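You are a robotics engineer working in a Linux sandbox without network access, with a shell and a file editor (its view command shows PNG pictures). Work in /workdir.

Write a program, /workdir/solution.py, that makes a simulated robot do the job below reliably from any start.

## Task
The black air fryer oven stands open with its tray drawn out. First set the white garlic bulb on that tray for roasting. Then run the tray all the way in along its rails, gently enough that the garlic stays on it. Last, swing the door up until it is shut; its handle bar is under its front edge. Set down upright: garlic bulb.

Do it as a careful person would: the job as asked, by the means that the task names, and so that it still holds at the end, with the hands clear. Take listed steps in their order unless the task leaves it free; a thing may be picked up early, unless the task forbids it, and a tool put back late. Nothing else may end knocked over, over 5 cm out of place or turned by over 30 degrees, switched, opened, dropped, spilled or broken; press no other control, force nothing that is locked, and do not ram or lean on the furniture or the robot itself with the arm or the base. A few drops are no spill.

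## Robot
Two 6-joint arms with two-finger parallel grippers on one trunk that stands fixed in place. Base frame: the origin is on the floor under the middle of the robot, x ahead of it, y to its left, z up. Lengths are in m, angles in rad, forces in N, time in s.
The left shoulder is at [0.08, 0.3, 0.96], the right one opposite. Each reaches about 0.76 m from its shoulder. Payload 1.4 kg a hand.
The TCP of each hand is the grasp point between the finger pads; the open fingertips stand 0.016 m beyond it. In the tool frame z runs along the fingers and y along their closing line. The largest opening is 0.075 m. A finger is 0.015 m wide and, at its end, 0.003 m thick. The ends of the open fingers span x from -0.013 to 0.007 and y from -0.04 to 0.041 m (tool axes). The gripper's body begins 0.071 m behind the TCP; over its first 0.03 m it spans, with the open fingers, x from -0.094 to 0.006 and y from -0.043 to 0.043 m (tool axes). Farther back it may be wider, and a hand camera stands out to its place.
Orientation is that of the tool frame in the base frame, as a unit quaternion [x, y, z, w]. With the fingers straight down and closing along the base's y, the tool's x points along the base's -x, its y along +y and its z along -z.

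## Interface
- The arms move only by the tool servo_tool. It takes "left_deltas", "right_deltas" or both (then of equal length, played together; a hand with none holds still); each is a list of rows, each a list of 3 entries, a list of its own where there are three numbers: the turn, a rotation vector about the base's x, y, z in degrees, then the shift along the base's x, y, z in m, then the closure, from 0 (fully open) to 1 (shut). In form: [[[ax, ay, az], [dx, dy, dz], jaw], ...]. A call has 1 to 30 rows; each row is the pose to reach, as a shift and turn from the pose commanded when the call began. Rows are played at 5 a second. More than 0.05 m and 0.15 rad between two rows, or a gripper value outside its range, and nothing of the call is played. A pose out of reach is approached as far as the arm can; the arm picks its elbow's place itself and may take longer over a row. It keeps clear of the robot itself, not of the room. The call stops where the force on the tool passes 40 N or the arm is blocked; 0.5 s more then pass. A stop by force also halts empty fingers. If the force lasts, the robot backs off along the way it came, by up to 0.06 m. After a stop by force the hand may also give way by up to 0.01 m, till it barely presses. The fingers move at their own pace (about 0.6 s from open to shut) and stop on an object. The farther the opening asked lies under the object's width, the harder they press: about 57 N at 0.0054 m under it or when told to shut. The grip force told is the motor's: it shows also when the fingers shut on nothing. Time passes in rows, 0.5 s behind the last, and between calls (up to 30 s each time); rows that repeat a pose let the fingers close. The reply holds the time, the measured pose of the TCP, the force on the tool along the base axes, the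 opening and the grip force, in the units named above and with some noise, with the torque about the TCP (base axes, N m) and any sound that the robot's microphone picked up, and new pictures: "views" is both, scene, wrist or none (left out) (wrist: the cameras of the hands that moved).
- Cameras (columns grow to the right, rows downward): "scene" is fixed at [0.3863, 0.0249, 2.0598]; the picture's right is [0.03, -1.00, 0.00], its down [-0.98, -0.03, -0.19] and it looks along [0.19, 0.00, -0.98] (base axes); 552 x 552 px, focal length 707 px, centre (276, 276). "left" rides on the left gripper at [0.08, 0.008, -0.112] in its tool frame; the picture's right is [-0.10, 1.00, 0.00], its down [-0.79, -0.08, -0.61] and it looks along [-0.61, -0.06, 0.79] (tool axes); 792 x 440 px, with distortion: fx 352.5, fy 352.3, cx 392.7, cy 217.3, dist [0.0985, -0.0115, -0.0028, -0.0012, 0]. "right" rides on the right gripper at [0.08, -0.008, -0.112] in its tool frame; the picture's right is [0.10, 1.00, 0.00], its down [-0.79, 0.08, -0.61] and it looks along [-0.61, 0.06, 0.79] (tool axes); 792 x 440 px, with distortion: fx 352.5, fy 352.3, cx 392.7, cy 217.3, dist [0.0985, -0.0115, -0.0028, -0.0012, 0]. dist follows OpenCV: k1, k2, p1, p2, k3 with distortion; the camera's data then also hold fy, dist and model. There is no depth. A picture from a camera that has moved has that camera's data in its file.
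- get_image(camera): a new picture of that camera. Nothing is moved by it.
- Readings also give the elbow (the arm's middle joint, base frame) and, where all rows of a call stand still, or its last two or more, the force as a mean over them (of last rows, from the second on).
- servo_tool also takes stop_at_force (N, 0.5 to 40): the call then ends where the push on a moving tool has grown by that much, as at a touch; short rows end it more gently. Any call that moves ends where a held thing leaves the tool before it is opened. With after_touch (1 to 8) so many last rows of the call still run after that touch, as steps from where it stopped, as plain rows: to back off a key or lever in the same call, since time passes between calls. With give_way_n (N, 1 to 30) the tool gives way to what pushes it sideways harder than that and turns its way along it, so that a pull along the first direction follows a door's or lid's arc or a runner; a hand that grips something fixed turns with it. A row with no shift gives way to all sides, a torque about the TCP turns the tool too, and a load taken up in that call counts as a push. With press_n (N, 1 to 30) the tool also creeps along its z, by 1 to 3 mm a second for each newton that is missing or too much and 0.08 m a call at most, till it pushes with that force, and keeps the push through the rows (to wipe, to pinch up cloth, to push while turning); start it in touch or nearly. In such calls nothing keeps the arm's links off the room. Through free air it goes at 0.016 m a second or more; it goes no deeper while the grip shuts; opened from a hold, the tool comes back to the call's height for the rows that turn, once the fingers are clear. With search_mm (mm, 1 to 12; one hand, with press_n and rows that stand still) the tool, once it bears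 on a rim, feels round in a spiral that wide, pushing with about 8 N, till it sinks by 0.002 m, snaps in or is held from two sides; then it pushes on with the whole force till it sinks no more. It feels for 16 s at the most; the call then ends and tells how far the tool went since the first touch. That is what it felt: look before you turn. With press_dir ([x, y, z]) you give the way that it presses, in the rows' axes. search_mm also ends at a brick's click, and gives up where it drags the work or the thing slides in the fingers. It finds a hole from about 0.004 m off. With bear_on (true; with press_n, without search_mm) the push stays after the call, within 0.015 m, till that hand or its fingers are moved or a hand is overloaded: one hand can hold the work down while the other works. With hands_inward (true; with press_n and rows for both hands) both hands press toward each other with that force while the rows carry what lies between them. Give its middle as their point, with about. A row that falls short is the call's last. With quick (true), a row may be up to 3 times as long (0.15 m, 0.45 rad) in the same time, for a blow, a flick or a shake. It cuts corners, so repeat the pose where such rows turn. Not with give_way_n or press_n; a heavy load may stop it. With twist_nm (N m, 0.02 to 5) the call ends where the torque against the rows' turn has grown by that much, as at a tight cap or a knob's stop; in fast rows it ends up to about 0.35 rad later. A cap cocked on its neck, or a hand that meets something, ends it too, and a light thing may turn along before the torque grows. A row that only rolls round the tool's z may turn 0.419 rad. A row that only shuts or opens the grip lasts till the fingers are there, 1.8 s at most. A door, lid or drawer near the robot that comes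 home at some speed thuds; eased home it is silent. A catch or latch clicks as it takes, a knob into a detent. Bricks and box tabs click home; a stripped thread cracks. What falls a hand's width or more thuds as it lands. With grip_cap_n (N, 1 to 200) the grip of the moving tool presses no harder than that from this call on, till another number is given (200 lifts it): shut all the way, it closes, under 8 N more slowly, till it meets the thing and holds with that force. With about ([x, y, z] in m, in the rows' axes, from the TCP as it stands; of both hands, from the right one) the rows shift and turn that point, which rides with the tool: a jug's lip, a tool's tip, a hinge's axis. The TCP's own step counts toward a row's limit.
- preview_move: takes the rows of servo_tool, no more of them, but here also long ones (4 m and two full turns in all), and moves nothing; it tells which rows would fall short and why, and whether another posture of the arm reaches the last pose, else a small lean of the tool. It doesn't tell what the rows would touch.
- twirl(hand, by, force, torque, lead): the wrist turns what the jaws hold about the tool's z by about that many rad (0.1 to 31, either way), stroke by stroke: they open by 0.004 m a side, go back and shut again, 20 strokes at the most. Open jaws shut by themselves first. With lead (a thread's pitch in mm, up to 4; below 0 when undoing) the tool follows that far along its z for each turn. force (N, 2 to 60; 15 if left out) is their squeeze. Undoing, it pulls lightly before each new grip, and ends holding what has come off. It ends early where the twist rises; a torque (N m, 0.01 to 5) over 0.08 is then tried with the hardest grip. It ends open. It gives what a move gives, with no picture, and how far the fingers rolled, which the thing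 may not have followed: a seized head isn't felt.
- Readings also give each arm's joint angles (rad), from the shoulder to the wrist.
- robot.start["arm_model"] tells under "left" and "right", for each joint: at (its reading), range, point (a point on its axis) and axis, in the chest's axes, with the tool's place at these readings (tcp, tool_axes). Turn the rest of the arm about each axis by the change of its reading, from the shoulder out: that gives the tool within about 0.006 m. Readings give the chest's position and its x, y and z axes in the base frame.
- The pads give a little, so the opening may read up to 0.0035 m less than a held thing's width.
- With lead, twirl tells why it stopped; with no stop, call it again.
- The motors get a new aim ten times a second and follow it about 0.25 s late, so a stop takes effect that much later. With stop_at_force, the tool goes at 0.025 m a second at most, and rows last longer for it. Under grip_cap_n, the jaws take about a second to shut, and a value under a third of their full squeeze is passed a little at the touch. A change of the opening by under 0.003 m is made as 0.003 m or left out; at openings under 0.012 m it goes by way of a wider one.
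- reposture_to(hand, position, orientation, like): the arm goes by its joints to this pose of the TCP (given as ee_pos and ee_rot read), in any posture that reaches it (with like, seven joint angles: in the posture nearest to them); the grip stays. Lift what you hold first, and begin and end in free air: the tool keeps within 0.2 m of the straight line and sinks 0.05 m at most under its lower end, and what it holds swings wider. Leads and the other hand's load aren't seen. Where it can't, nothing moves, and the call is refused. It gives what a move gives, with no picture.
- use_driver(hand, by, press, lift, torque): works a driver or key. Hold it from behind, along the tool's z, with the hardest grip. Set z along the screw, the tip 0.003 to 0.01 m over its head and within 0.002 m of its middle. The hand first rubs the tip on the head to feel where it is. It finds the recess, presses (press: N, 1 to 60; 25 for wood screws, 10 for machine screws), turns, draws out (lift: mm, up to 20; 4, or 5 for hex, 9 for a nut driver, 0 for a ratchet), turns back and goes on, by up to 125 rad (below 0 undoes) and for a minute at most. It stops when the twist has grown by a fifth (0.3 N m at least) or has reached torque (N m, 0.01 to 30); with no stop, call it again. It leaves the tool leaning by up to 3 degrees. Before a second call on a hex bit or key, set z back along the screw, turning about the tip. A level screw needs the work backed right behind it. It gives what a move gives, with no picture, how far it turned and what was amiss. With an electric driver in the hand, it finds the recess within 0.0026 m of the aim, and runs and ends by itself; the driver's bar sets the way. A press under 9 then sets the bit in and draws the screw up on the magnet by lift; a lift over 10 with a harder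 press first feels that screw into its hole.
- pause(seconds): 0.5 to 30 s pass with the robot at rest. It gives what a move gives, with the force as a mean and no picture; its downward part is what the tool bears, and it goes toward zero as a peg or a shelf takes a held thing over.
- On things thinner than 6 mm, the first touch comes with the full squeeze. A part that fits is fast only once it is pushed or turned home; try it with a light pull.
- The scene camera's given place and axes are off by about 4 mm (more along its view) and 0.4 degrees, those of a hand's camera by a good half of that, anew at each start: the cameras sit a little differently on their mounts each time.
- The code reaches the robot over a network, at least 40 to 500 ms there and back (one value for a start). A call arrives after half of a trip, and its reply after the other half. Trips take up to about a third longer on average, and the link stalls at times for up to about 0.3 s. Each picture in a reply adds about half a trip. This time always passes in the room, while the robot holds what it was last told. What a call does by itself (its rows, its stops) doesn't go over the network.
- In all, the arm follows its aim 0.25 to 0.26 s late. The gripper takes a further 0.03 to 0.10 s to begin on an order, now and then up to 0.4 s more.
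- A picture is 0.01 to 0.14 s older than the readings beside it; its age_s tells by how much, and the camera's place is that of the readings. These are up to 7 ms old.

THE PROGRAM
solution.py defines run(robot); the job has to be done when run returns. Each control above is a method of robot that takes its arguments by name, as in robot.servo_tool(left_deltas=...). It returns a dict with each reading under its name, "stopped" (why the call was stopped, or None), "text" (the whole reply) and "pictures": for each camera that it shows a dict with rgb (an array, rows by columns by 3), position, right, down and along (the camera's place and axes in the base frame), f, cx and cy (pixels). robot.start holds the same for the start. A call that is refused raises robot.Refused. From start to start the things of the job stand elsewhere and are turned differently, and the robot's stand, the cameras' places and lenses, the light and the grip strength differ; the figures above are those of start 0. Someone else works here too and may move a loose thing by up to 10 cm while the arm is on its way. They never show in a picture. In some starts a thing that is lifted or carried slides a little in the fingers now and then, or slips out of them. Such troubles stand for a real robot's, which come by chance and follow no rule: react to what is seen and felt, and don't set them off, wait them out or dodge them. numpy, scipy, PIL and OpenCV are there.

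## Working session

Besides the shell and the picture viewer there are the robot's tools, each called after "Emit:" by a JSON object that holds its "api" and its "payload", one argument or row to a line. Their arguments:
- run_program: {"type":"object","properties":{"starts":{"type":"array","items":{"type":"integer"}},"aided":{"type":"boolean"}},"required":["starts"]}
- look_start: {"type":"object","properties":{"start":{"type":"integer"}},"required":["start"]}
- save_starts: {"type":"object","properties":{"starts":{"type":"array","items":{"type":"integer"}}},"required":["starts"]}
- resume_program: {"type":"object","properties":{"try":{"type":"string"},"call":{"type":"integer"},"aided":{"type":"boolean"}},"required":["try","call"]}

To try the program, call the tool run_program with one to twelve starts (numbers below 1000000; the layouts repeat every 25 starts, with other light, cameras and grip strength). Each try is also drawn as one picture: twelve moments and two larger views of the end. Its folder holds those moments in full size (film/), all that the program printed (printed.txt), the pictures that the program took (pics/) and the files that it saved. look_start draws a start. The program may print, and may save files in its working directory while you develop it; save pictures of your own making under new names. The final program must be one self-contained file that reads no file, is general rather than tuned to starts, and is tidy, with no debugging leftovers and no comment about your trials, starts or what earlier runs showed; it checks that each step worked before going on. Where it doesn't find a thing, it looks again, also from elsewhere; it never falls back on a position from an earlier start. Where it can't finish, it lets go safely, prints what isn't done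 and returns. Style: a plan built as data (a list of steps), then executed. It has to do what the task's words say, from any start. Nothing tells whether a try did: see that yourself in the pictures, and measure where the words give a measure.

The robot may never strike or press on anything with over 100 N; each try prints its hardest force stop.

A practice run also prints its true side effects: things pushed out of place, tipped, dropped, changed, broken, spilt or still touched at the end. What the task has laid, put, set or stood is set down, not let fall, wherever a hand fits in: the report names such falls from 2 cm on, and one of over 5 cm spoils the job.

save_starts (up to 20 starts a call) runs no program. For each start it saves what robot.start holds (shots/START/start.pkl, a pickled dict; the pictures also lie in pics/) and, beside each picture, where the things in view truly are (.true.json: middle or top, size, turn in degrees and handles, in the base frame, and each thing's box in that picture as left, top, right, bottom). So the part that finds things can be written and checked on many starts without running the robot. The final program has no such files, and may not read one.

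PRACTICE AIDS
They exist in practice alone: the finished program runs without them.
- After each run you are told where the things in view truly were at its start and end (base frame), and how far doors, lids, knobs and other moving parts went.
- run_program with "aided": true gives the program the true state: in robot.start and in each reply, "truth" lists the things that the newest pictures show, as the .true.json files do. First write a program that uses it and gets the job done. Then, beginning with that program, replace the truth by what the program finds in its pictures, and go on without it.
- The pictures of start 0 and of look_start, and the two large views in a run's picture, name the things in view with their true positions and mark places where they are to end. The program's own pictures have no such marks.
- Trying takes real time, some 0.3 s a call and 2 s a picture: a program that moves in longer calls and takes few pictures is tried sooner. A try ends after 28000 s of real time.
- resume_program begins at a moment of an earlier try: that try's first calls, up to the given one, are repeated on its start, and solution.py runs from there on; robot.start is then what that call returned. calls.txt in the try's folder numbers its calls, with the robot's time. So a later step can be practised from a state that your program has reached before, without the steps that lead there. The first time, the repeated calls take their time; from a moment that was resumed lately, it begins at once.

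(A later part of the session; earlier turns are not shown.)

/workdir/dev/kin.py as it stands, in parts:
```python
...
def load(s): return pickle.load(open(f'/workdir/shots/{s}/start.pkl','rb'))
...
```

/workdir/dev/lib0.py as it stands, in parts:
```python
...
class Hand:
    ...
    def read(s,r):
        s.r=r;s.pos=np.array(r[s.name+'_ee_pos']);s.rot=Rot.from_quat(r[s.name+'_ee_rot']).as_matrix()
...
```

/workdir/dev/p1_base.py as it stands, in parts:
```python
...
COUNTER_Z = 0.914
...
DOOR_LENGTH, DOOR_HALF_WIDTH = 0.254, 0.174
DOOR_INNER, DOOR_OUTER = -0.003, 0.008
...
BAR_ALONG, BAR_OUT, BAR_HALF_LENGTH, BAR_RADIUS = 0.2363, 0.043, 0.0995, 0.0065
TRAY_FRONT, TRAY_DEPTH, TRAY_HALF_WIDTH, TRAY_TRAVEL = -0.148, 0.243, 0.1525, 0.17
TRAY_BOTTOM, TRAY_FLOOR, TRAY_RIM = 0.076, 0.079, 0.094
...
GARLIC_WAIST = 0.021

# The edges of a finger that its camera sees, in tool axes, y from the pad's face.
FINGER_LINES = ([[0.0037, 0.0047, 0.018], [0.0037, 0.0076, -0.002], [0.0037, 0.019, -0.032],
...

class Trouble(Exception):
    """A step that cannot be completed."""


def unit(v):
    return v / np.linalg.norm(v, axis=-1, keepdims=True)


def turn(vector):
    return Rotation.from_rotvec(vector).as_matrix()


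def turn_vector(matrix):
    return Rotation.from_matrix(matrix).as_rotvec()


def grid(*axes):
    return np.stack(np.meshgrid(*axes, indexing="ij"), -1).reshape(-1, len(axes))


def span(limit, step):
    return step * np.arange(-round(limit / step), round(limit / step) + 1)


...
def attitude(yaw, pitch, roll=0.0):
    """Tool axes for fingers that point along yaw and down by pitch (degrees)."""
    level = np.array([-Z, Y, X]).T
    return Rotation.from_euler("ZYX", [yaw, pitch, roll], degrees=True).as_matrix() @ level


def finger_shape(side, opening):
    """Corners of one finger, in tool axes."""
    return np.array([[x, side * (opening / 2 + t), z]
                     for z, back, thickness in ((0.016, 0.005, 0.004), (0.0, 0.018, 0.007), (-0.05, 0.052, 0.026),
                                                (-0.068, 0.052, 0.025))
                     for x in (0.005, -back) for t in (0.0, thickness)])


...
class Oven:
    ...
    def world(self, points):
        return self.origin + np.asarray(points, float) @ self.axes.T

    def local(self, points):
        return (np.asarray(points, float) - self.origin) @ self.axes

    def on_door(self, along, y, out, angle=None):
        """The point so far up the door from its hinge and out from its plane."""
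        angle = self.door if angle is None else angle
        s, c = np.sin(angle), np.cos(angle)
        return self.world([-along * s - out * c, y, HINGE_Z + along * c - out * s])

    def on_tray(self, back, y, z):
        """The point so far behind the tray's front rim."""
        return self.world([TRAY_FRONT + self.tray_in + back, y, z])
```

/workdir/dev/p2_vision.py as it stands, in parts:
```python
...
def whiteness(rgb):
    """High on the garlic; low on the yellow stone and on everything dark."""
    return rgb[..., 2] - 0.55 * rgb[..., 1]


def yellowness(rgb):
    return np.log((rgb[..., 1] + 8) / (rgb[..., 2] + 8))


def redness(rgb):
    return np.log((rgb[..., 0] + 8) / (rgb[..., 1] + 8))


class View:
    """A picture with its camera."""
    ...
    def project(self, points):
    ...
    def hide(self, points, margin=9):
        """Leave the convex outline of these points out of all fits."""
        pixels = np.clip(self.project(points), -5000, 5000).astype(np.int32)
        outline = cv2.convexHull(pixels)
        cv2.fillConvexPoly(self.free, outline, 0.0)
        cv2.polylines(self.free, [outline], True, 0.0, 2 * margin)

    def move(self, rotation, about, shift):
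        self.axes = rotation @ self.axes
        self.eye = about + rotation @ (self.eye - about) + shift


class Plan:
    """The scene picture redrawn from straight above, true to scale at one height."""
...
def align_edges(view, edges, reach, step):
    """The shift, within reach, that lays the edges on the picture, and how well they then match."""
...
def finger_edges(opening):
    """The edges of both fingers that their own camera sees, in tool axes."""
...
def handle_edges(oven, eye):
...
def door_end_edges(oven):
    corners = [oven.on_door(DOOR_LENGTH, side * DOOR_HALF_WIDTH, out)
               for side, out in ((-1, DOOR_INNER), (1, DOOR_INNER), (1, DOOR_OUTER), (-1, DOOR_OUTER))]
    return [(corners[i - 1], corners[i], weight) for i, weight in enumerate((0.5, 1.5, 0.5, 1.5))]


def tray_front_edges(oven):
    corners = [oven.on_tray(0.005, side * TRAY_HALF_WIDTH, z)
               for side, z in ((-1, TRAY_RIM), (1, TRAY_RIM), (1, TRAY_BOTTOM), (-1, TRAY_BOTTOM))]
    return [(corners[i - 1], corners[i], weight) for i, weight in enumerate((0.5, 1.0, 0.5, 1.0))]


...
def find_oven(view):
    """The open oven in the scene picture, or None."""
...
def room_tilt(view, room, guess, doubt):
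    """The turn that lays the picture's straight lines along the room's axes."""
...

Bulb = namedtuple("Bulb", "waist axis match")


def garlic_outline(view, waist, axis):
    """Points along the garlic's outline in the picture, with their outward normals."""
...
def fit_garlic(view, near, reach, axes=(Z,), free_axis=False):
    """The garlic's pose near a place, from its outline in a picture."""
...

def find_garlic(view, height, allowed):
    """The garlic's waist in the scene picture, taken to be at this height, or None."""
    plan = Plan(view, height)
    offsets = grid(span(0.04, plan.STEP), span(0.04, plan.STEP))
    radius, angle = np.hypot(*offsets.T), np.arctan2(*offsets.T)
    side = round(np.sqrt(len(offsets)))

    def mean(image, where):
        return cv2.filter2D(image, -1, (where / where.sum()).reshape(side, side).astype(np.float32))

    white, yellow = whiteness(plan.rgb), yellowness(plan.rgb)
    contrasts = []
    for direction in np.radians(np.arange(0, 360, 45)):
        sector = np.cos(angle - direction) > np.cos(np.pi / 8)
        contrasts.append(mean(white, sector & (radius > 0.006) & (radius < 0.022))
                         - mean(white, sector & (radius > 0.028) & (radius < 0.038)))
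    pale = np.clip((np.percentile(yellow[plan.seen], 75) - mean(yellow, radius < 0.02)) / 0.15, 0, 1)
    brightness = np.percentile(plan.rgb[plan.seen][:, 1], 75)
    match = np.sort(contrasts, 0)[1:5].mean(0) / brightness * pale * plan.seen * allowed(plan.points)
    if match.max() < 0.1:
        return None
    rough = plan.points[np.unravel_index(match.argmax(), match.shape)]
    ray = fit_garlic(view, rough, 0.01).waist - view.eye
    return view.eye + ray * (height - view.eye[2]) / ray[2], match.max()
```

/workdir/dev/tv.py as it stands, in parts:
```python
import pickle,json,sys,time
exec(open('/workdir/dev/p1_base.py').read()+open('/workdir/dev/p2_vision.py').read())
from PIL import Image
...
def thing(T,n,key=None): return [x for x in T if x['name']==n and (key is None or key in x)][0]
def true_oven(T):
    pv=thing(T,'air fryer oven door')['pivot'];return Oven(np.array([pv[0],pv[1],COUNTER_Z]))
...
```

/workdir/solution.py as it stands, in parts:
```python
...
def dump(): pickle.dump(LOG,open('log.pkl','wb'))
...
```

View /workdir/pics/z.png

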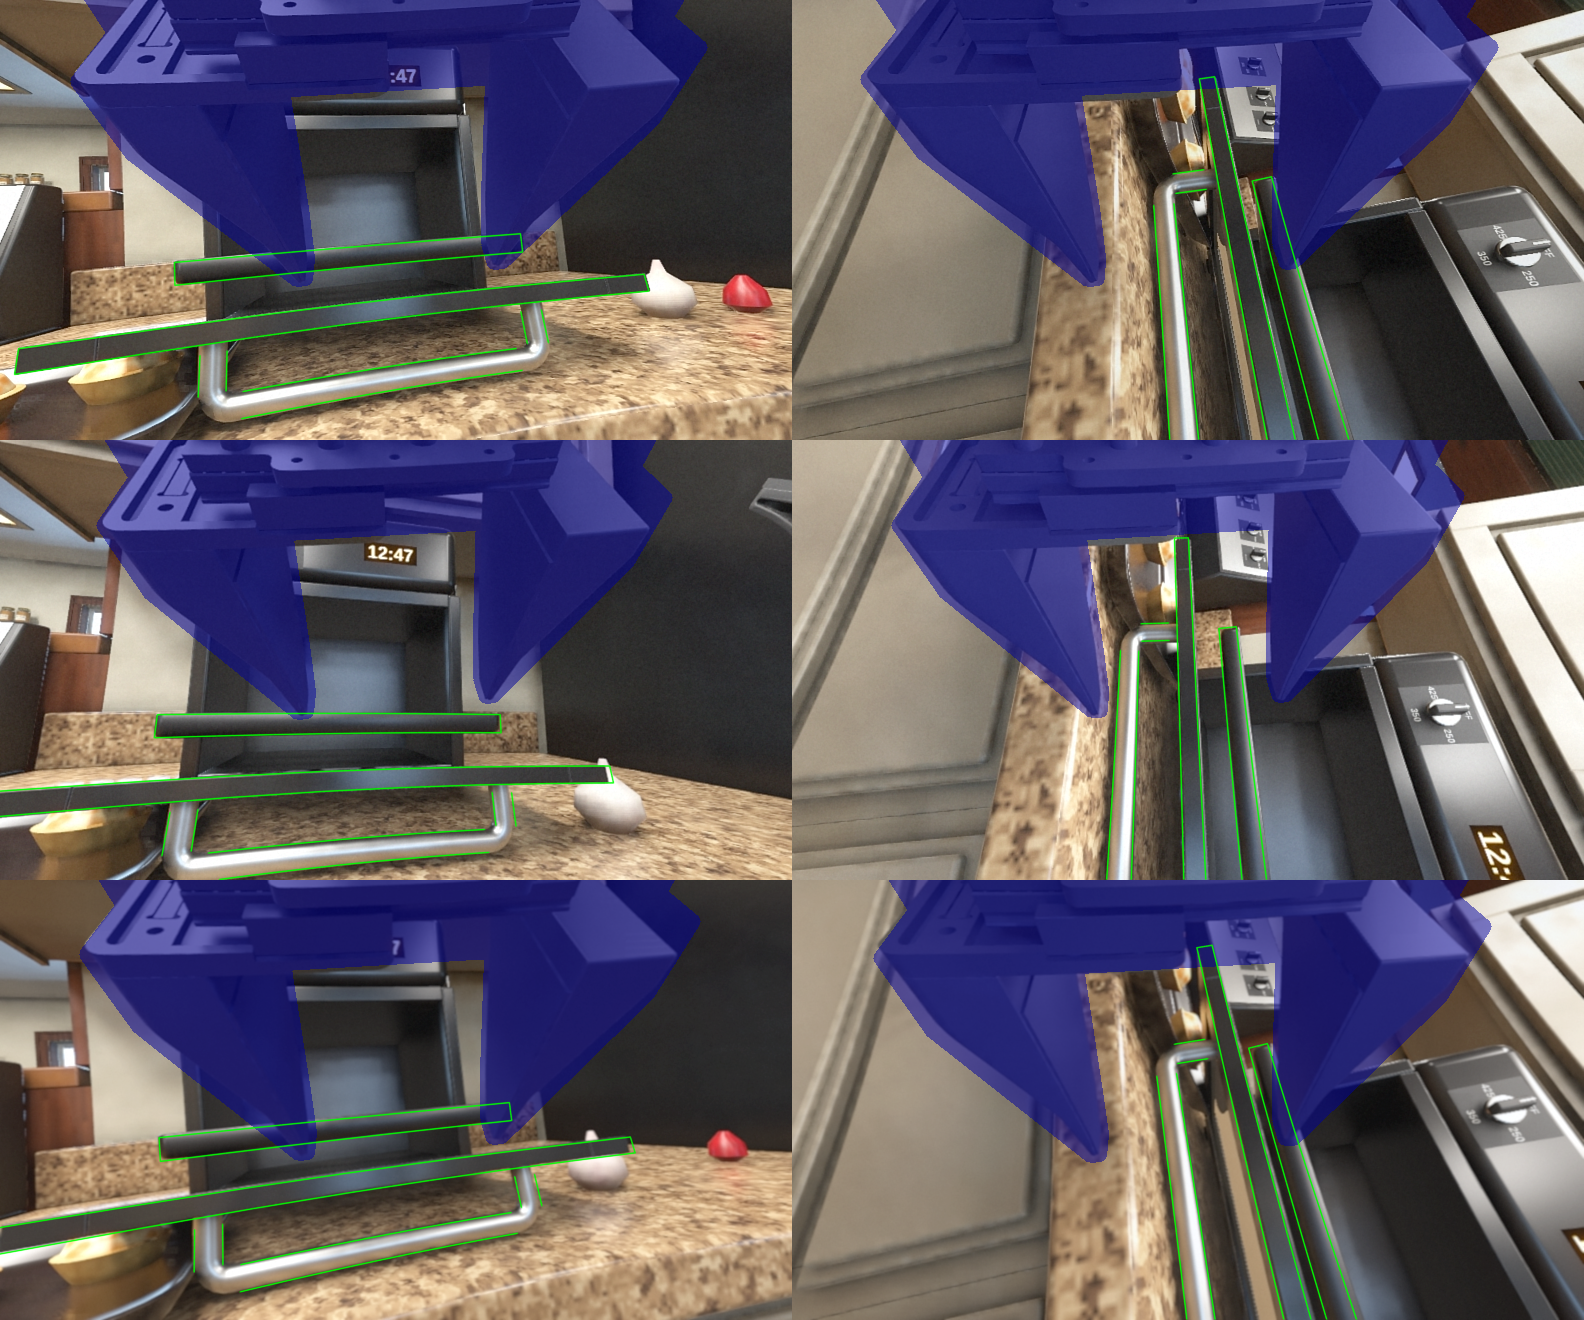

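```bash
cd /workdir/dev && python3 - <<'E'
s=open('p1_base.py').read()
s=s.replace('''    level = np.array([-Z, Y, X]).T
    return Rotation.from_euler("ZYX", [yaw, pitch, roll], degrees=True).as_matrix() @ level''','''    angles = np.stack(np.broadcast_arrays(yaw, pitch, roll), -1)
    return Rotation.from_euler("ZYX", angles, degrees=True).as_matrix() @ np.array([-Z, Y, X]).T''')
s=s.replace('''class Trouble(Exception):''','''Pose = namedtuple("Pose", "position axes")
Bulb = namedtuple("Bulb", "waist axis match", defaults=(Z, 0.0))


class Trouble(Exception):''')
open('p1_base.py','w').write(s)
s=open('p2_vision.py').read()
s=s.replace('Bulb = namedtuple("Bulb", "waist axis match")\n\n\n','')
a=s.index('def find_garlic')
s=s[:a]+'''def find_garlic(view, oven):
    """The garlic, seen from above on the oven or on the counter to its right, or None."""
    plan = Plan(view, COUNTER_Z + GARLIC_WAIST)
    offsets = grid(span(0.04, plan.STEP), span(0.04, plan.STEP))
    radius, angle = np.hypot(*offsets.T), np.arctan2(*offsets.T)
    side = round(np.sqrt(len(offsets)))

    def mean(image, where):
        return cv2.filter2D(image, -1, (where / where.sum()).reshape(side, side).astype(np.float32))

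    white, yellow = whiteness(plan.rgb), yellowness(plan.rgb)
    contrasts = []
    for direction in np.radians(np.arange(0, 360, 45)):
        sector = np.cos(angle - direction) > np.cos(np.pi / 8)
        contrasts.append(mean(white, sector & (radius > 0.006) & (radius < 0.022))
                         - mean(white, sector & (radius > 0.03) & (radius < 0.04)))
    pale = np.clip((np.percentile(yellow[plan.seen], 75) - mean(yellow, radius < 0.02)) / 0.15, 0, 1)
    x, y, _ = np.moveaxis(oven.local(plan.points), -1, 0)
    allowed = plan.seen & (y < DOOR_HALF_WIDTH) & (x > -0.32) & ((x < 0.1) | (y < -0.25))
    match = np.sort(contrasts, 0)[1:5].mean(0) / np.percentile(plan.rgb[plan.seen][:, 1], 75) * pale * allowed
    if match.max() < 0.12:
        return None
    rough = plan.points[np.unravel_index(match.argmax(), match.shape)]
    found = fit_garlic(view, oven.resting(view.eye, rough), 0.01)
    return found._replace(waist=oven.resting(view.eye, found.waist))


def find_berries(view):
    """Where red fruit lies on the counter."""
    plan = Plan(view, COUNTER_Z + 0.018)
    red = ndimage.binary_opening((redness(plan.rgb) > 0.9) & plan.seen, iterations=3)
    labels, count = ndimage.label(red)
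    return [plan.points[labels == label].mean(0) for label in range(1, count + 1)]
'''
open('p2_vision.py','w').write(s)
s=open('p1_base.py').read()
s=s.rstrip()+'''

    def floor_at(self, point):
        """The height of what lies under a point: the tray, the open door or the counter."""
        x, y, _ = self.local(point)
        if 0 < x - TRAY_FRONT - self.tray_in < TRAY_DEPTH and abs(y) < TRAY_HALF_WIDTH:
            return COUNTER_Z + TRAY_FLOOR
        if -DOOR_LENGTH < x < 0 and abs(y) < DOOR_HALF_WIDTH:
            return self.on_door(-x, y, DOOR_INNER)[2]
        return COUNTER_Z

    def resting(self, eye, seen):
        """Where on a line of sight the waist of a garlic rests."""
        points = (eye + (seen - eye) * (COUNTER_Z + GARLIC_WAIST + height - eye[2]) / (seen[2] - eye[2])
                  for height in np.linspace(TRAY_FLOOR, 0, 80))
        return next(point for point in points if point[2] - GARLIC_WAIST < self.floor_at(point) + 1e-4)


'''
open('p1_base.py','w').write(s)
E
cat > t4.py <<'E'
from tv import *
for s in range(40):
    r=pickle.load(open(f'../shots/{s}/start.pkl','rb'));T=json.load(open(f'../shots/{s}/pics/000_scene.true.json'))
    T=T if isinstance(T,list) else T['things']
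    v=View(r['pictures']['scene']);t=time.time();o=find_oven(v);to=true_oven(T);g=find_garlic(v,o);b=find_berries(v)
    tg=np.array(thing(T,'garlic bulb')['centre']);tb=[x['centre'] for x in T if 'strawb' in x['name']]
    print(s,'oven',((o.origin-to.origin)[:2]*1000).round(),round(np.degrees(o.yaw),1),'garlic rel',None if g is None else ((o.local(g.waist)-to.local(tg))[:2]*1000).round(),g and round(g.match,2),'berry',[((o.local(x)-to.local(tb[0]))[:2]*1000).round().tolist() if tb else x for x in b],len(tb),f'{time.time()-t:.1f}s')
E
python3 t4.py
```

```text
0 oven [  5. -10.] -0.5 garlic rel [1. 0.] 0.69 berry [[-1.0, 3.0]] 1 1.2s
1 oven [1. 5.] -0.5 garlic rel [2. 4.] 0.7 berry [[2.0, 6.0]] 1 1.1s
2 oven [-3. 13.] 0.0 garlic rel [-1.  1.] 0.69 berry [[-4.0, 3.0]] 1 1.1s
3 oven [-3. -0.] 0.0 garlic rel [0. 1.] 0.69 berry [[-3.0, 5.0]] 1 1.1s
4 oven [-5. -8.] 0.0 garlic rel [3. 3.] 0.66 berry [[1.0, 5.0]] 1 1.1s
5 oven [-5.  3.] 0.5 garlic rel [-4. -1.] 0.71 berry [[-7.0, 2.0]] 1 1.1s
6 oven [-9.  3.] 0.5 garlic rel [-2.  1.] 0.68 berry [[-6.0, 4.0]] 1 1.1s
7 oven [ 7. -4.] 0.5 garlic rel [-2. -1.] 0.67 berry [[-6.0, -2.0]] 1 1.1s
8 oven [-2.  5.] 0.5 garlic rel [-3. -0.] 0.71 berry [[-6.0, 3.0]] 1 1.1s
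9 oven [  6. -13.] -0.5 garlic rel [2. 2.] 0.68 berry [[1.0, 4.0]] 1 1.1s
10 oven [-6.  5.] 0.0 garlic rel [-1.  3.] 0.7 berry [[-4.0, 8.0]] 1 1.2s
11 oven [ 5. -6.] 0.5 garlic rel [-3.  1.] 0.7 berry [[-5.0, 4.0]] 1 1.2s
12 oven [7. 4.] 0.0 garlic rel [2. 1.] 0.68 berry [[0.0, 3.0]] 1 1.2s
13 oven [-2. -4.] 0.0 garlic rel [-0.  1.] 0.71 berry [[-1.0, 3.0]] 1 1.2s
14 oven [2. 3.] 0.5 garlic rel [0. 3.] 0.68 berry [[-0.0, 6.0]] 1 1.1s
15 oven [ 9. -5.] 0.5 garlic rel [-4.  2.] 0.7 berry [[-7.0, 4.0]] 1 1.0s
16 oven [-11.   6.] 0.0 garlic rel [2. 4.] 0.68 berry [[6.0, 6.0]] 1 1.0s
17 oven [ 5. -4.] 0.0 garlic rel [-3. -1.] 0.68 berry [[-5.0, -0.0]] 1 1.0s
18 oven [-3. -2.] 0.0 garlic rel [4. 4.] 0.71 berry [[2.0, 5.0]] 1 1.0s
19 oven [-11.   2.] 0.0 garlic rel [-1.  1.] 0.66 berry [[-3.0, 2.0]] 1 1.0s
20 oven [  2. -11.] 0.0 garlic rel [-1.  2.] 0.69 berry [[-4.0, 5.0]] 1 1.0s
21 oven [4. 0.] 0.0 garlic rel [-0.  1.] 0.7 berry [[-0.0, 4.0]] 1 1.0s
22 oven [3. 4.] 0.0 garlic rel [-2. -1.] 0.69 berry [[-4.0, 2.0]] 1 1.1s
23 oven [ -3. -11.] -0.5 garlic rel [2. 2.] 0.67 berry [[1.0, 3.0]] 1 1.0s
24 oven [-4.  1.] -0.5 garlic rel [1. 4.] 0.69 berry [[9.0, 8.0]] 1 0.9s
25 oven [-0. -3.] -0.5 garlic rel [1. 4.] 0.67 berry [[0.0, 5.0]] 1 1.0s
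26 oven [ 4. 12.] 0.5 garlic rel [-5.  1.] 0.72 berry [[-7.0, 5.0]] 1 1.0s
27 oven [ 3. -3.] 0.0 garlic rel [-0.  2.] 0.68 berry [[-3.0, 5.0]] 1 1.0s
28 oven [ 2. -2.] 0.5 garlic rel [-2. -0.] 0.71 berry [[-6.0, 2.0]] 1 1.0s
29 oven [-2.  5.] 0.5 garlic rel [-2.  1.] 0.69 berry [[-5.0, 3.0]] 1 1.0s
30 oven [9. 4.] 0.5 garlic rel [-4.  1.] 0.67 berry [[-7.0, 4.0]] 1 1.0s
31 oven [4. 1.] 0.0 garlic rel [ 1. -1.] 0.7 berry [[-1.0, 2.0]] 1 1.1s
32 oven [ 3. -8.] -0.5 garlic rel [0. 2.] 0.67 berry [[2.0, 5.0]] 1 1.1s
33 oven [-1.  2.] -0.5 garlic rel [1. 4.] 0.65 berry [[7.0, 7.0]] 1 1.0s
34 oven [ 0. 16.] 0.5 garlic rel [-4.  2.] 0.67 berry [[-6.0, 5.0]] 1 1.1s
35 oven [5. 4.] 0.0 garlic rel [2. 1.] 0.66 berry [[-1.0, 3.0]] 1 1.1s
36 oven [1. 7.] -0.5 garlic rel [-1. -0.] 0.71 berry [[-4.0, 2.0]] 1 1.1s
37 oven [3. 0.] -0.5 garlic rel [-1.  2.] 0.69 berry [[-3.0, 4.0]] 1 1.1s
38 oven [-0. -6.] 0.0 garlic rel [1. 1.] 0.7 berry [[1.0, 5.0]] 1 1.0s
39 oven [-1. -5.] 0.0 garlic rel [-1.  3.] 0.71 berry [[0.0, 11.0]] 1 1.1s
```

```bash
cd /workdir/dev && cat > p3_hand.py <<'E'
# ---------------------------------------------------------------- hands

def block(low, high, count):
    return grid(*[np.linspace(*limits, n) for *limits, n in zip(low, high, count)])


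def hand_shape(opening):
    """Points on the fingers, the gripper's body, the camera and the wrist, in tool axes."""
    fingers = np.concatenate([finger_shape(side, opening).reshape(4, 4, 3) for side in (-1, 1)], 1)
    return np.concatenate([fingers.reshape(-1, 3), (fingers[1] + fingers[2]) / 2,
                           block((-0.094, -0.043, -0.1), (0.006, 0.043, -0.071), (3, 4, 2)),
                           block((0.03, 0, -0.115), (0.06, 0, -0.115), (2, 1, 1)),
                           block((0.08, -0.02, -0.126), (0.106, 0.02, -0.108), (2, 3, 2)),
                           block((-0.085, -0.04, -0.26), (0.0, 0.04, -0.13), (2, 3, 5))])


class Hand:
    """One arm, moved in the scene camera's frame with the errors of its readings taken out."""
    WRIST = np.array([-0.044, 0.0, -0.166])
    WRIST_LINK = 0.074

    def __init__(self, robot, name):
        self.robot, self.name, self.reply = robot, name, robot.start
        self.aim = self.reading
        self.closure = 0.0
        self.tilt, self.offset, self.doubt = np.zeros(3), np.zeros(3), np.radians(3.5)
        joints = np.array(robot.start["arm_model"][name]["point"]) + robot.start["chest position"]
        self.column = np.r_[joints[0, :2], joints[1, 2]]
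        self.shoulder_out = np.linalg.norm(joints[1] - self.column)
        self.length = np.linalg.norm(joints[3] - joints[1]) + np.linalg.norm(joints[4] - joints[3])
        view = View(robot.start["pictures"][name])
        view.move(self.aim.axes.T, self.aim.position, -self.aim.position)
        self.mount = -align_edges(view, finger_edges(self.opening), (0.007, 0.007, 0.009), 0.001)[0]

    @property
    def reading(self):
        return Pose(np.array(self.reply[f"{self.name}_ee_pos"]),
                    Rotation.from_quat(self.reply[f"{self.name}_ee_rot"]).as_matrix())

    @property
    def position(self):
        return self.reading.position + self.offset

    @property
    def axes(self):
        return turn(self.tilt) @ self.reading.axes

    @property
    def opening(self):
        return self.reply[f"{self.name}_gripper_width"]

    def spare_reach(self, position, axes):
        """How much farther the arm could stretch at these poses."""
        wrist = position + axes @ self.WRIST - self.column
        outward = unit(wrist * [1, 1, 0])
        side, fingers = np.cross(Z, outward), axes[..., 2]
        link = unit(fingers - side * (side * fingers).sum(-1, keepdims=True))
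        return self.length - np.linalg.norm(wrist - self.WRIST_LINK * link - self.shoulder_out * outward, axis=-1)

    def play(self, aims, **options):
        """Command these poses, one a row. True if the arm got through them."""
        for first in range(0, len(aims), 30):
            part = aims[first:first + 30]
            rows = [[np.degrees(turn_vector(aim.axes @ self.aim.axes.T)).tolist(),
                     (aim.position - self.aim.position).tolist(), self.closure] for aim in part]
            self.reply = self.robot.servo_tool(**{f"{self.name}_deltas": rows}, **options)
            self.aim = part[-1]
            if self.reply["stopped"] or "out of reach" in self.reply["text"]:
                self.aim = self.reading
                return False
        return True

    def path(self, goals, speed):
        aims, start = [], self.aim
        for goal in goals:
            shift, twist = goal.position - start.position, turn_vector(goal.axes @ start.axes.T)
            rows = int(np.ceil(max(np.linalg.norm(shift) / (0.2 * speed), np.linalg.norm(twist) / 0.12, 1)))
            aims += [Pose(start.position + part * shift, turn(part * twist) @ start.axes)
                     for part in np.arange(1, rows + 1) / rows]
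            start = goal
        return aims

    def go(self, *poses, speed=0.15, **options):
        """Move through poses in straight lines."""
        goals = [Pose(position - self.offset, turn(-self.tilt) @ axes) for position, axes in poses]
        return self.play(self.path(goals, speed), **options)

    def nudge(self, shift, twist=np.zeros(3), speed=0.05, **options):
        """Move on from the commanded pose, keeping the lead that overcomes the joints' friction."""
        goal = Pose(self.aim.position + shift, turn(twist) @ self.aim.axes)
        return self.play(self.path([goal], speed), **options)

    def ease(self, position, axes, within=0.0015):
        """Bring the tool itself, which trails its command, to a pose close by. Gives what is left."""
        for _ in range(4):
            shift, twist = position - self.position, turn_vector(axes @ self.axes.T)
            if np.linalg.norm(shift) < within and np.linalg.norm(twist) < 0.025:
                break
            if not self.nudge(shift, twist) or np.linalg.norm(self.aim.position - self.reading.position) > 0.02:
                break
        return np.linalg.norm(position - self.position)

    def grip(self, opening, force=GRIP_FORCE, rows=3):
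        """Move the fingers, evenly over some rows."""
        for closure in np.linspace(self.closure, 1 - opening / FULL_OPENING, rows + 1)[1:]:
            self.closure = float(closure)
            self.play([self.aim], grip_cap_n=force)

    def hide_in(self, view):
        """Leave the whole arm out of the scene picture's fits."""
        shape = self.position + hand_shape(self.opening) @ self.axes.T
        for part in (shape[:40], shape[40:64], shape[64:78], shape[78:]):
            view.hide(part, 4)
        wrist = self.position + self.axes @ self.WRIST
        view.hide(np.concatenate([end + block([-0.04] * 3, [0.04] * 3, [2] * 3)
                                  for end in (wrist, self.reply[f"{self.name}_elbow"])]), 4)

    def look(self, room, views="wrist"):
        """A picture by the hand's camera, after the hand's turn has been corrected by it."""
        self.play([self.aim], views=views)
        position, axes = self.reading
        view = View(self.reply["pictures"][self.name])
        view.move(np.eye(3), position, axes @ self.mount)
        for part in (finger_shape(-1, self.opening), finger_shape(1, self.opening),
                     block((-0.09, -0.05, -0.1), (0.006, 0.05, -0.062), (2, 2, 2))):
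            view.hide(position + part @ axes.T, 5)
        self.tilt, self.doubt = room_tilt(view, room, self.tilt, self.doubt), np.radians(2)
        view.move(turn(self.tilt), position, self.offset)
        return view


E
python3 - <<'E'
s=open('/workdir/dev/p1_base.py').read()
s=s.replace("# The edges of a finger","FULL_OPENING = 0.075\nGRIP_FORCE = 20\n\n# The edges of a finger")
open('/workdir/dev/p1_base.py','w').write(s)
E
cat > dbg.py <<'E'

# ---- development only
import pickle as _pickle
np.set_printoptions(precision=4, suppress=True, linewidth=200)
_LOG = []
_TXT = open("notes.txt", "w")
def note(*a):
    print(f"[{len(_LOG)}]", *[(x.round(4) if isinstance(x, np.ndarray) else round(x, 4) if isinstance(x, float) else x) for x in a], file=_TXT, flush=True)
def mm(v):
    return (np.asarray(v) * 1000).round(1)
def ypr(R):
    return Rotation.from_matrix(R @ np.array([-Z, Y, X])).as_euler("ZYX", degrees=True).round(1)
def overlay(view, name, edges=(), bulb=None):
    im = (255 * (view.rgb / 255) ** .8).astype("uint8").copy()
    for a, b, _ in edges:
        cv2.polylines(im, [(view.project(np.linspace(a, b, 8)) * 16).astype(np.int32)], False, (0, 255, 0), 1, cv2.LINE_AA, 4)
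    if bulb is not None:
        for q in garlic_outline(view, bulb.waist, bulb.axis)[0]:
            cv2.circle(im, tuple((q * 16).astype(int).tolist()), 12, (0, 255, 0), -1, cv2.LINE_AA, 4)
    if im.shape[1] > 600:
        im = im[::-1, ::-1]
    cv2.imwrite(f"ov_{len(_LOG):03d}_{name}.jpg", im[..., ::-1])
class Spy:
    def __init__(self, robot):
        self._r = robot; self.start = robot.start; _LOG.append(("start", {}, robot.start)); self.truth = robot.start.get("truth")
    def __getattr__(self, name):
        def call(**kw):
            r = getattr(self._r, name)(**kw)
            _LOG.append((name, kw, r))
            if r.get("truth"): self.truth = r["truth"]
            for h in ("left", "right"):
                if h + "_deltas" in kw:
                    extra = [l for l in r["text"].split("\n") if not l.startswith(("left", "right", "chest", "time", "truth"))]
                    rows = kw[h + "_deltas"]
                    print(f"    c{len(_LOG)-1} {h[0]} t{r['time']} n{len(rows)} d{mm(rows[-1][1])} j{rows[-1][2]:.2f} -> {mm(r[h+'_ee_pos'])} F{r[h+'_wrist_force']} w{r[h+'_gripper_width']} g{r[h+'_grip_force']} {r['stopped'] or ''} {str(extra)[:300] if extra else ''}", file=_TXT, flush=True)
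            return r
        return call
def true_of(robot, name):
    if name == "garlic":
        return [(t["centre"], t["tilt"]) for t in robot.truth or () if t["name"] == "garlic bulb"]
    return [t["now"] for t in robot.truth or () if t["name"] == "air fryer oven " + name and "now" in t]
_run = run
def run(robot):
    try:
        _run(Spy(robot))
    finally:
        _pickle.dump(_LOG, open("log.pkl", "wb"))
E
cat > build.py <<'E'
import sys,re
# build.py [final] parts...
args=sys.argv[1:];final=args[:1]==['final'];args=args[final:]
parts=args or ['p1_base.py','p2_vision.py','p3_hand.py','p4_plan.py','p5_steps.py']
s=''.join(open('/workdir/dev/'+p).read().rstrip()+'\n\n\n' for p in parts).rstrip()+'\n'
if final: s=''.join(l for l in s.splitlines(True) if not l.rstrip().endswith('#dbg'))
else: s+=open('/workdir/dev/dbg.py').read()
open('/workdir/solution.py','w').write(s);compile(s,'s','exec');print(len(s.splitlines()),'lines')
E
cat > e3.py <<'E'
def sight(hand, oven, edges, reach, name):
    view = hand.look(oven.axes)
    shift, match = align_edges(view, edges(view), (reach,) * 3, reach / 10)
    hand.offset = hand.offset - shift
    view.move(np.eye(3), view.eye, -shift); overlay(view, name, edges(view))
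    note(name, 'tilt', np.degrees(hand.tilt).round(1), 'off', mm(hand.offset), match)

def run(robot):
    L, R = Hand(robot, 'left'), Hand(robot, 'right')
    oven = find_oven(View(robot.start['pictures']['scene']))
    L.go(([0.33, 0.28, 1.03], attitude(0, 45)))
    allE = lambda v: handle_edges(oven, v.eye) + door_end_edges(oven) + tray_front_edges(oven)
    L.go((oven.world([-0.333, 0, 0.106]), attitude(-10, 30)))
    sight(L, oven, allE, 0.03, 'front')
    y = 0.06
    L.go((oven.world([-0.30, y, 0.11]), attitude(-10, 22, -90)), (oven.world([-0.2, y, 0.1]), attitude(-10, 22, -90)))
    sight(L, oven, lambda v: tray_front_edges(oven) + door_end_edges(oven), 0.008, 'tray')
    L.grip(0.008, rows=1)
    def tip(p, A): return p - A @ [0, 0, 0.016], A
    note('ease', L.ease(*tip(oven.on_tray(-0.012, y, 0.085), attitude(-10, 22, -90))))
    for k in range(1, 10):
        P = tip(oven.on_tray(min(0.0225 * k, 0.155 + 0.008 * (k - 6)), y, 0.085), attitude(-12, 22 - 1.2 * k, -90))
        L.go(P, speed=0.04)
        note('push', k, mm(oven.local(L.position + L.axes @ [0, 0, .016])), mm(L.position - P[0]))
    L.look(oven.axes, 'both'); note(true_of(robot, 'tray'))
    oven.tray_in = 0.17
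    L.go((oven.world([-0.1, y, 0.11]), attitude(-10, 15, -90)), (oven.world([-0.32, y, 0.11]), attitude(-10, 15, -90)))
    L.grip(0.075, rows=1)
    y = 0.04
    L.go((oven.world([-0.32, y, 0.04]), attitude(-5, 8, -90)))
    sight(L, oven, allE, 0.01, 'door'); note(true_of(robot, 'tray'))
    L.grip(0.0, rows=1)
    A = attitude(-5, 8, -90)
    note('ease', L.ease(*tip(oven.on_door(DOOR_LENGTH + 0.012, y, 0.024), A)))
    note('ease', L.ease(*tip(oven.on_door(DOOR_LENGTH - 0.018, y, 0.022), A)))
    L.look(oven.axes); note(true_of(robot, 'door'))
    L.go(*[tip(oven.on_door(DOOR_LENGTH - 0.018, y, 0.014, np.radians(a)), A) for a in (78, 74, 70, 66, 62)], speed=0.05)
    L.look(oven.axes); note(true_of(robot, 'door'))
    oven.door = np.radians(62)
    L.go(tip(oven.on_door(DOOR_LENGTH - 0.018, y, 0.022), A), tip(oven.on_door(DOOR_LENGTH - 0.018, y, 0.022) - 0.06 * A[:, 2], A), speed=0.05)
    L.grip(0.075, rows=1)
    view = L.look(oven.axes); note(true_of(robot, 'door'))
    robot.pause(seconds=3)
    view = L.look(oven.axes); note(true_of(robot, 'door'))
    best = []
    for a in np.arange(50, 84, 0.5):
        oven.door = np.radians(a)
        best.append((align_edges(view, handle_edges(oven, view.eye) + door_end_edges(oven), (0.003, 0.003, 0.001), 0.001)[1], a))
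    oven.door = np.radians(max(best)[1]); note(max(best)); overlay(view, 'raised', allE(view))
    if max(best)[1] > 75: return
    L.grip(0.034, rows=1)
    bar = oven.on_door(BAR_ALONG, y, BAR_OUT)
    note('ease', L.ease(bar - 0.035 * A[:, 2], A)); note('ease', L.ease(bar, A))
    L.look(oven.axes); note(true_of(robot, 'door'))
    L.grip(0, 12, rows=1)
    a0 = np.degrees(oven.door)
    for a in list(np.arange(a0 - 10, 3, -10)) + [2, 0, -1, -2]:
        poses = [(oven.on_door(BAR_ALONG, y, BAR_OUT, np.radians(b)), attitude(-5 - 8 * (1 - b / a0), 8 * b / a0, -90)) for b in np.linspace(np.degrees(oven.door), a, 4)[1:]]
        L.go(*poses, speed=0.07, views='wrist'); oven.door = np.radians(a)
        note('swing', a, true_of(robot, 'door'), mm(L.position - poses[-1][0]), L.spare_reach(*poses[-1]))
    L.grip(0.04, rows=1)
    L.nudge(-0.07 * L.axes[:, 2]); L.grip(0.075, rows=1)
    oven.door = 0.
    sight(L, oven, lambda v: handle_edges(oven, v.eye), 0.01, 'shut'); note(true_of(robot, 'door'))
    L.go(([0.4, 0.28, 1.1], attitude(0, 20, -45)), ([0.33, 0.28, 1.03], attitude(0, 45)), views='both')
E
python3 build.py p1_base.py p2_vision.py p3_hand.py e3.py
```

```text
696 lines
```

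Emit:
{"api": "run_program", "payload": {
  "starts": [0,13],
  "aided": true
}}

```text
start 0: the program ran to its end; ended at 77 s after 37 calls; force stops 1, the hardest at 40 N; side effects: none; picture: runs/006_start0/film.png
truly, at the start (base frame, m): garlic bulb middle [0.638, -0.131, 0.943], turned 160.0 degrees; air fryer oven tray top [0.745, 0.17, 0.993], turned -90.0 degrees; air fryer oven tray middle [0.745, 0.17, 0.993], slid to 0.17 (shut 0.0, open 0.17); air fryer oven door middle [0.642, 0.17, 0.948], turned to 81.8 degrees (shut 0.0, open 88.0); fruit tartlet middle [0.53, 0.4, 0.933]; hulled strawberry middle [0.625, -0.208, 0.932], turned -180.0 degrees; snack tray middle [0.585, 0.43, 0.925], turned -176.0 degrees; fruit tartlet middle [0.55, 0.5, 0.933]; fruit tartlet middle [0.6, 0.43, 0.933]; fruit tartlet middle [0.63, 0.351, 0.932]; fruit tartlet middle [0.63, 0.51, 0.933]; can drawer middle [0.744, -0.11, 0.746], slid to 0.0 (shut 0.0, open 0.432)
truly, at the end (base frame, m): garlic bulb middle [0.638, -0.131, 0.943], turned 160.0 degrees; air fryer oven tray middle [0.915, 0.17, 0.993], slid to 0.0 (shut 0.0, open 0.17); air fryer oven door middle [0.642, 0.17, 0.948], turned to 81.9 degrees (shut 0.0, open 88.0); fruit tartlet middle [0.529, 0.401, 0.933]; fruit tartlet middle [0.63, 0.35, 0.932]; hulled strawberry middle [0.625, -0.208, 0.932], turned -180.0 degrees; snack tray middle [0.585, 0.43, 0.925], turned -176.0 degrees; fruit tartlet middle [0.599, 0.43, 0.933]; fruit tartlet middle [0.549, 0.5, 0.933]; fruit tartlet middle [0.63, 0.51, 0.933]; air fryer oven dial middle [0.769, 0.26, 1.245], turned to 0.0 degrees (shut 0.0, open 270.0); can drawer middle [0.744, -0.11, 0.746], slid to 0.0 (shut 0.0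, open 0.432); utensil top drawer middle [0.744, 0.427, 0.743], slid to 0.0 (shut 0.0, open 0.432)
truly, parts that move: air fryer oven tray slides from 0 (shut) to 170 (open) mm: 170 at the start, -0 to 170 on the way, 0 at the end; air fryer oven door turns from 0 (shut) to 88 (open) degrees: 81.8 at the start, 80.9 to 81.9 on the way, 81.9 at the end; can drawer slides from 0 (shut) to 432 (open) mm: 0 at the start, 0 to 0 on the way, 0 at the end; air fryer oven dial turns from 0 (shut) to 270 (open) degrees: 0 at the start, 0 to 0 on the way, 0 at the end; utensil top drawer slides from 0 (shut) to 432 (open) mm: 0 at the start, 0 to 0 on the way, 0 at the end

start 13: the program ran to its end; ended at 63 s after 39 calls; force stops 1, the hardest at 40 N; side effects: none; picture: runs/006_start13/film.png
truly, at the start (base frame, m): garlic bulb middle [0.528, -0.202, 0.943], turned 167.0 degrees; air fryer oven tray top [0.695, 0.02, 0.993], turned -90.0 degrees; air fryer oven tray middle [0.695, 0.02, 0.993], slid to 0.17 (shut 0.0, open 0.17); air fryer oven door middle [0.592, 0.02, 0.948], turned to 81.8 degrees (shut 0.0, open 88.0); fruit tartlet middle [0.48, 0.25, 0.933]; fruit tartlet middle [0.5, 0.35, 0.933]; snack tray middle [0.535, 0.28, 0.925], turned -176.0 degrees; hulled strawberry middle [0.496, -0.43, 0.932], turned -180.0 degrees; fruit tartlet middle [0.55, 0.28, 0.933]; fruit tartlet middle [0.58, 0.36, 0.933]; fruit tartlet middle [0.58, 0.201, 0.932]; can drawer middle [0.694, -0.26, 0.746], slid to 0.0 (shut 0.0, open 0.432); utensil top drawer middle [0.694, 0.277, 0.743], slid to 0.0 (shut 0.0, open 0.432)
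truly, at the end (base frame, m): garlic bulb middle [0.528, -0.202, 0.943], turned 167.0 degrees; air fryer oven tray middle [0.865, 0.02, 0.993], slid to 0.0 (shut 0.0, open 0.17); air fryer oven door middle [0.592, 0.02, 0.948], turned to 81.9 degrees (shut 0.0, open 88.0); fruit tartlet middle [0.479, 0.251, 0.933]; fruit tartlet middle [0.58, 0.2, 0.932]; hulled strawberry middle [0.496, -0.43, 0.932], turned -180.0 degrees; snack tray middle [0.535, 0.28, 0.925], turned -176.0 degrees; fruit tartlet middle [0.549, 0.28, 0.933]; fruit tartlet middle [0.499, 0.351, 0.933]; fruit tartlet middle [0.58, 0.36, 0.933]; air fryer oven dial middle [0.719, 0.11, 1.245], turned to 0.0 degrees (shut 0.0, open 270.0); can drawer middle [0.694, -0.26, 0.746], slid to 0.0 (shut 0.0, open 0.432); utensil top drawer middle [0.694, 0.277, 0.743], slid to 0.0 (shut 0.0, open 0.432)
truly, parts that move: air fryer oven tray slides from 0 (shut) to 170 (open) mm: 170 at the start, -0 to 170 on the way, 0 at the end; air fryer oven door turns from 0 (shut) to 88 (open) degrees: 81.8 at the start, 80.7 to 81.9 on the way, 81.9 at the end; can drawer slides from 0 (shut) to 432 (open) mm: 0 at the start, 0 to 0 on the way, 0 at the end; utensil top drawer slides from 0 (shut) to 432 (open) mm: 0 at the start, 0 to 0 on the way, 0 at the end; air fryer oven dial turns from 0 (shut) to 270 (open) degrees: 0 at the start, 0 to 0 on the way, 0 at the end
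```

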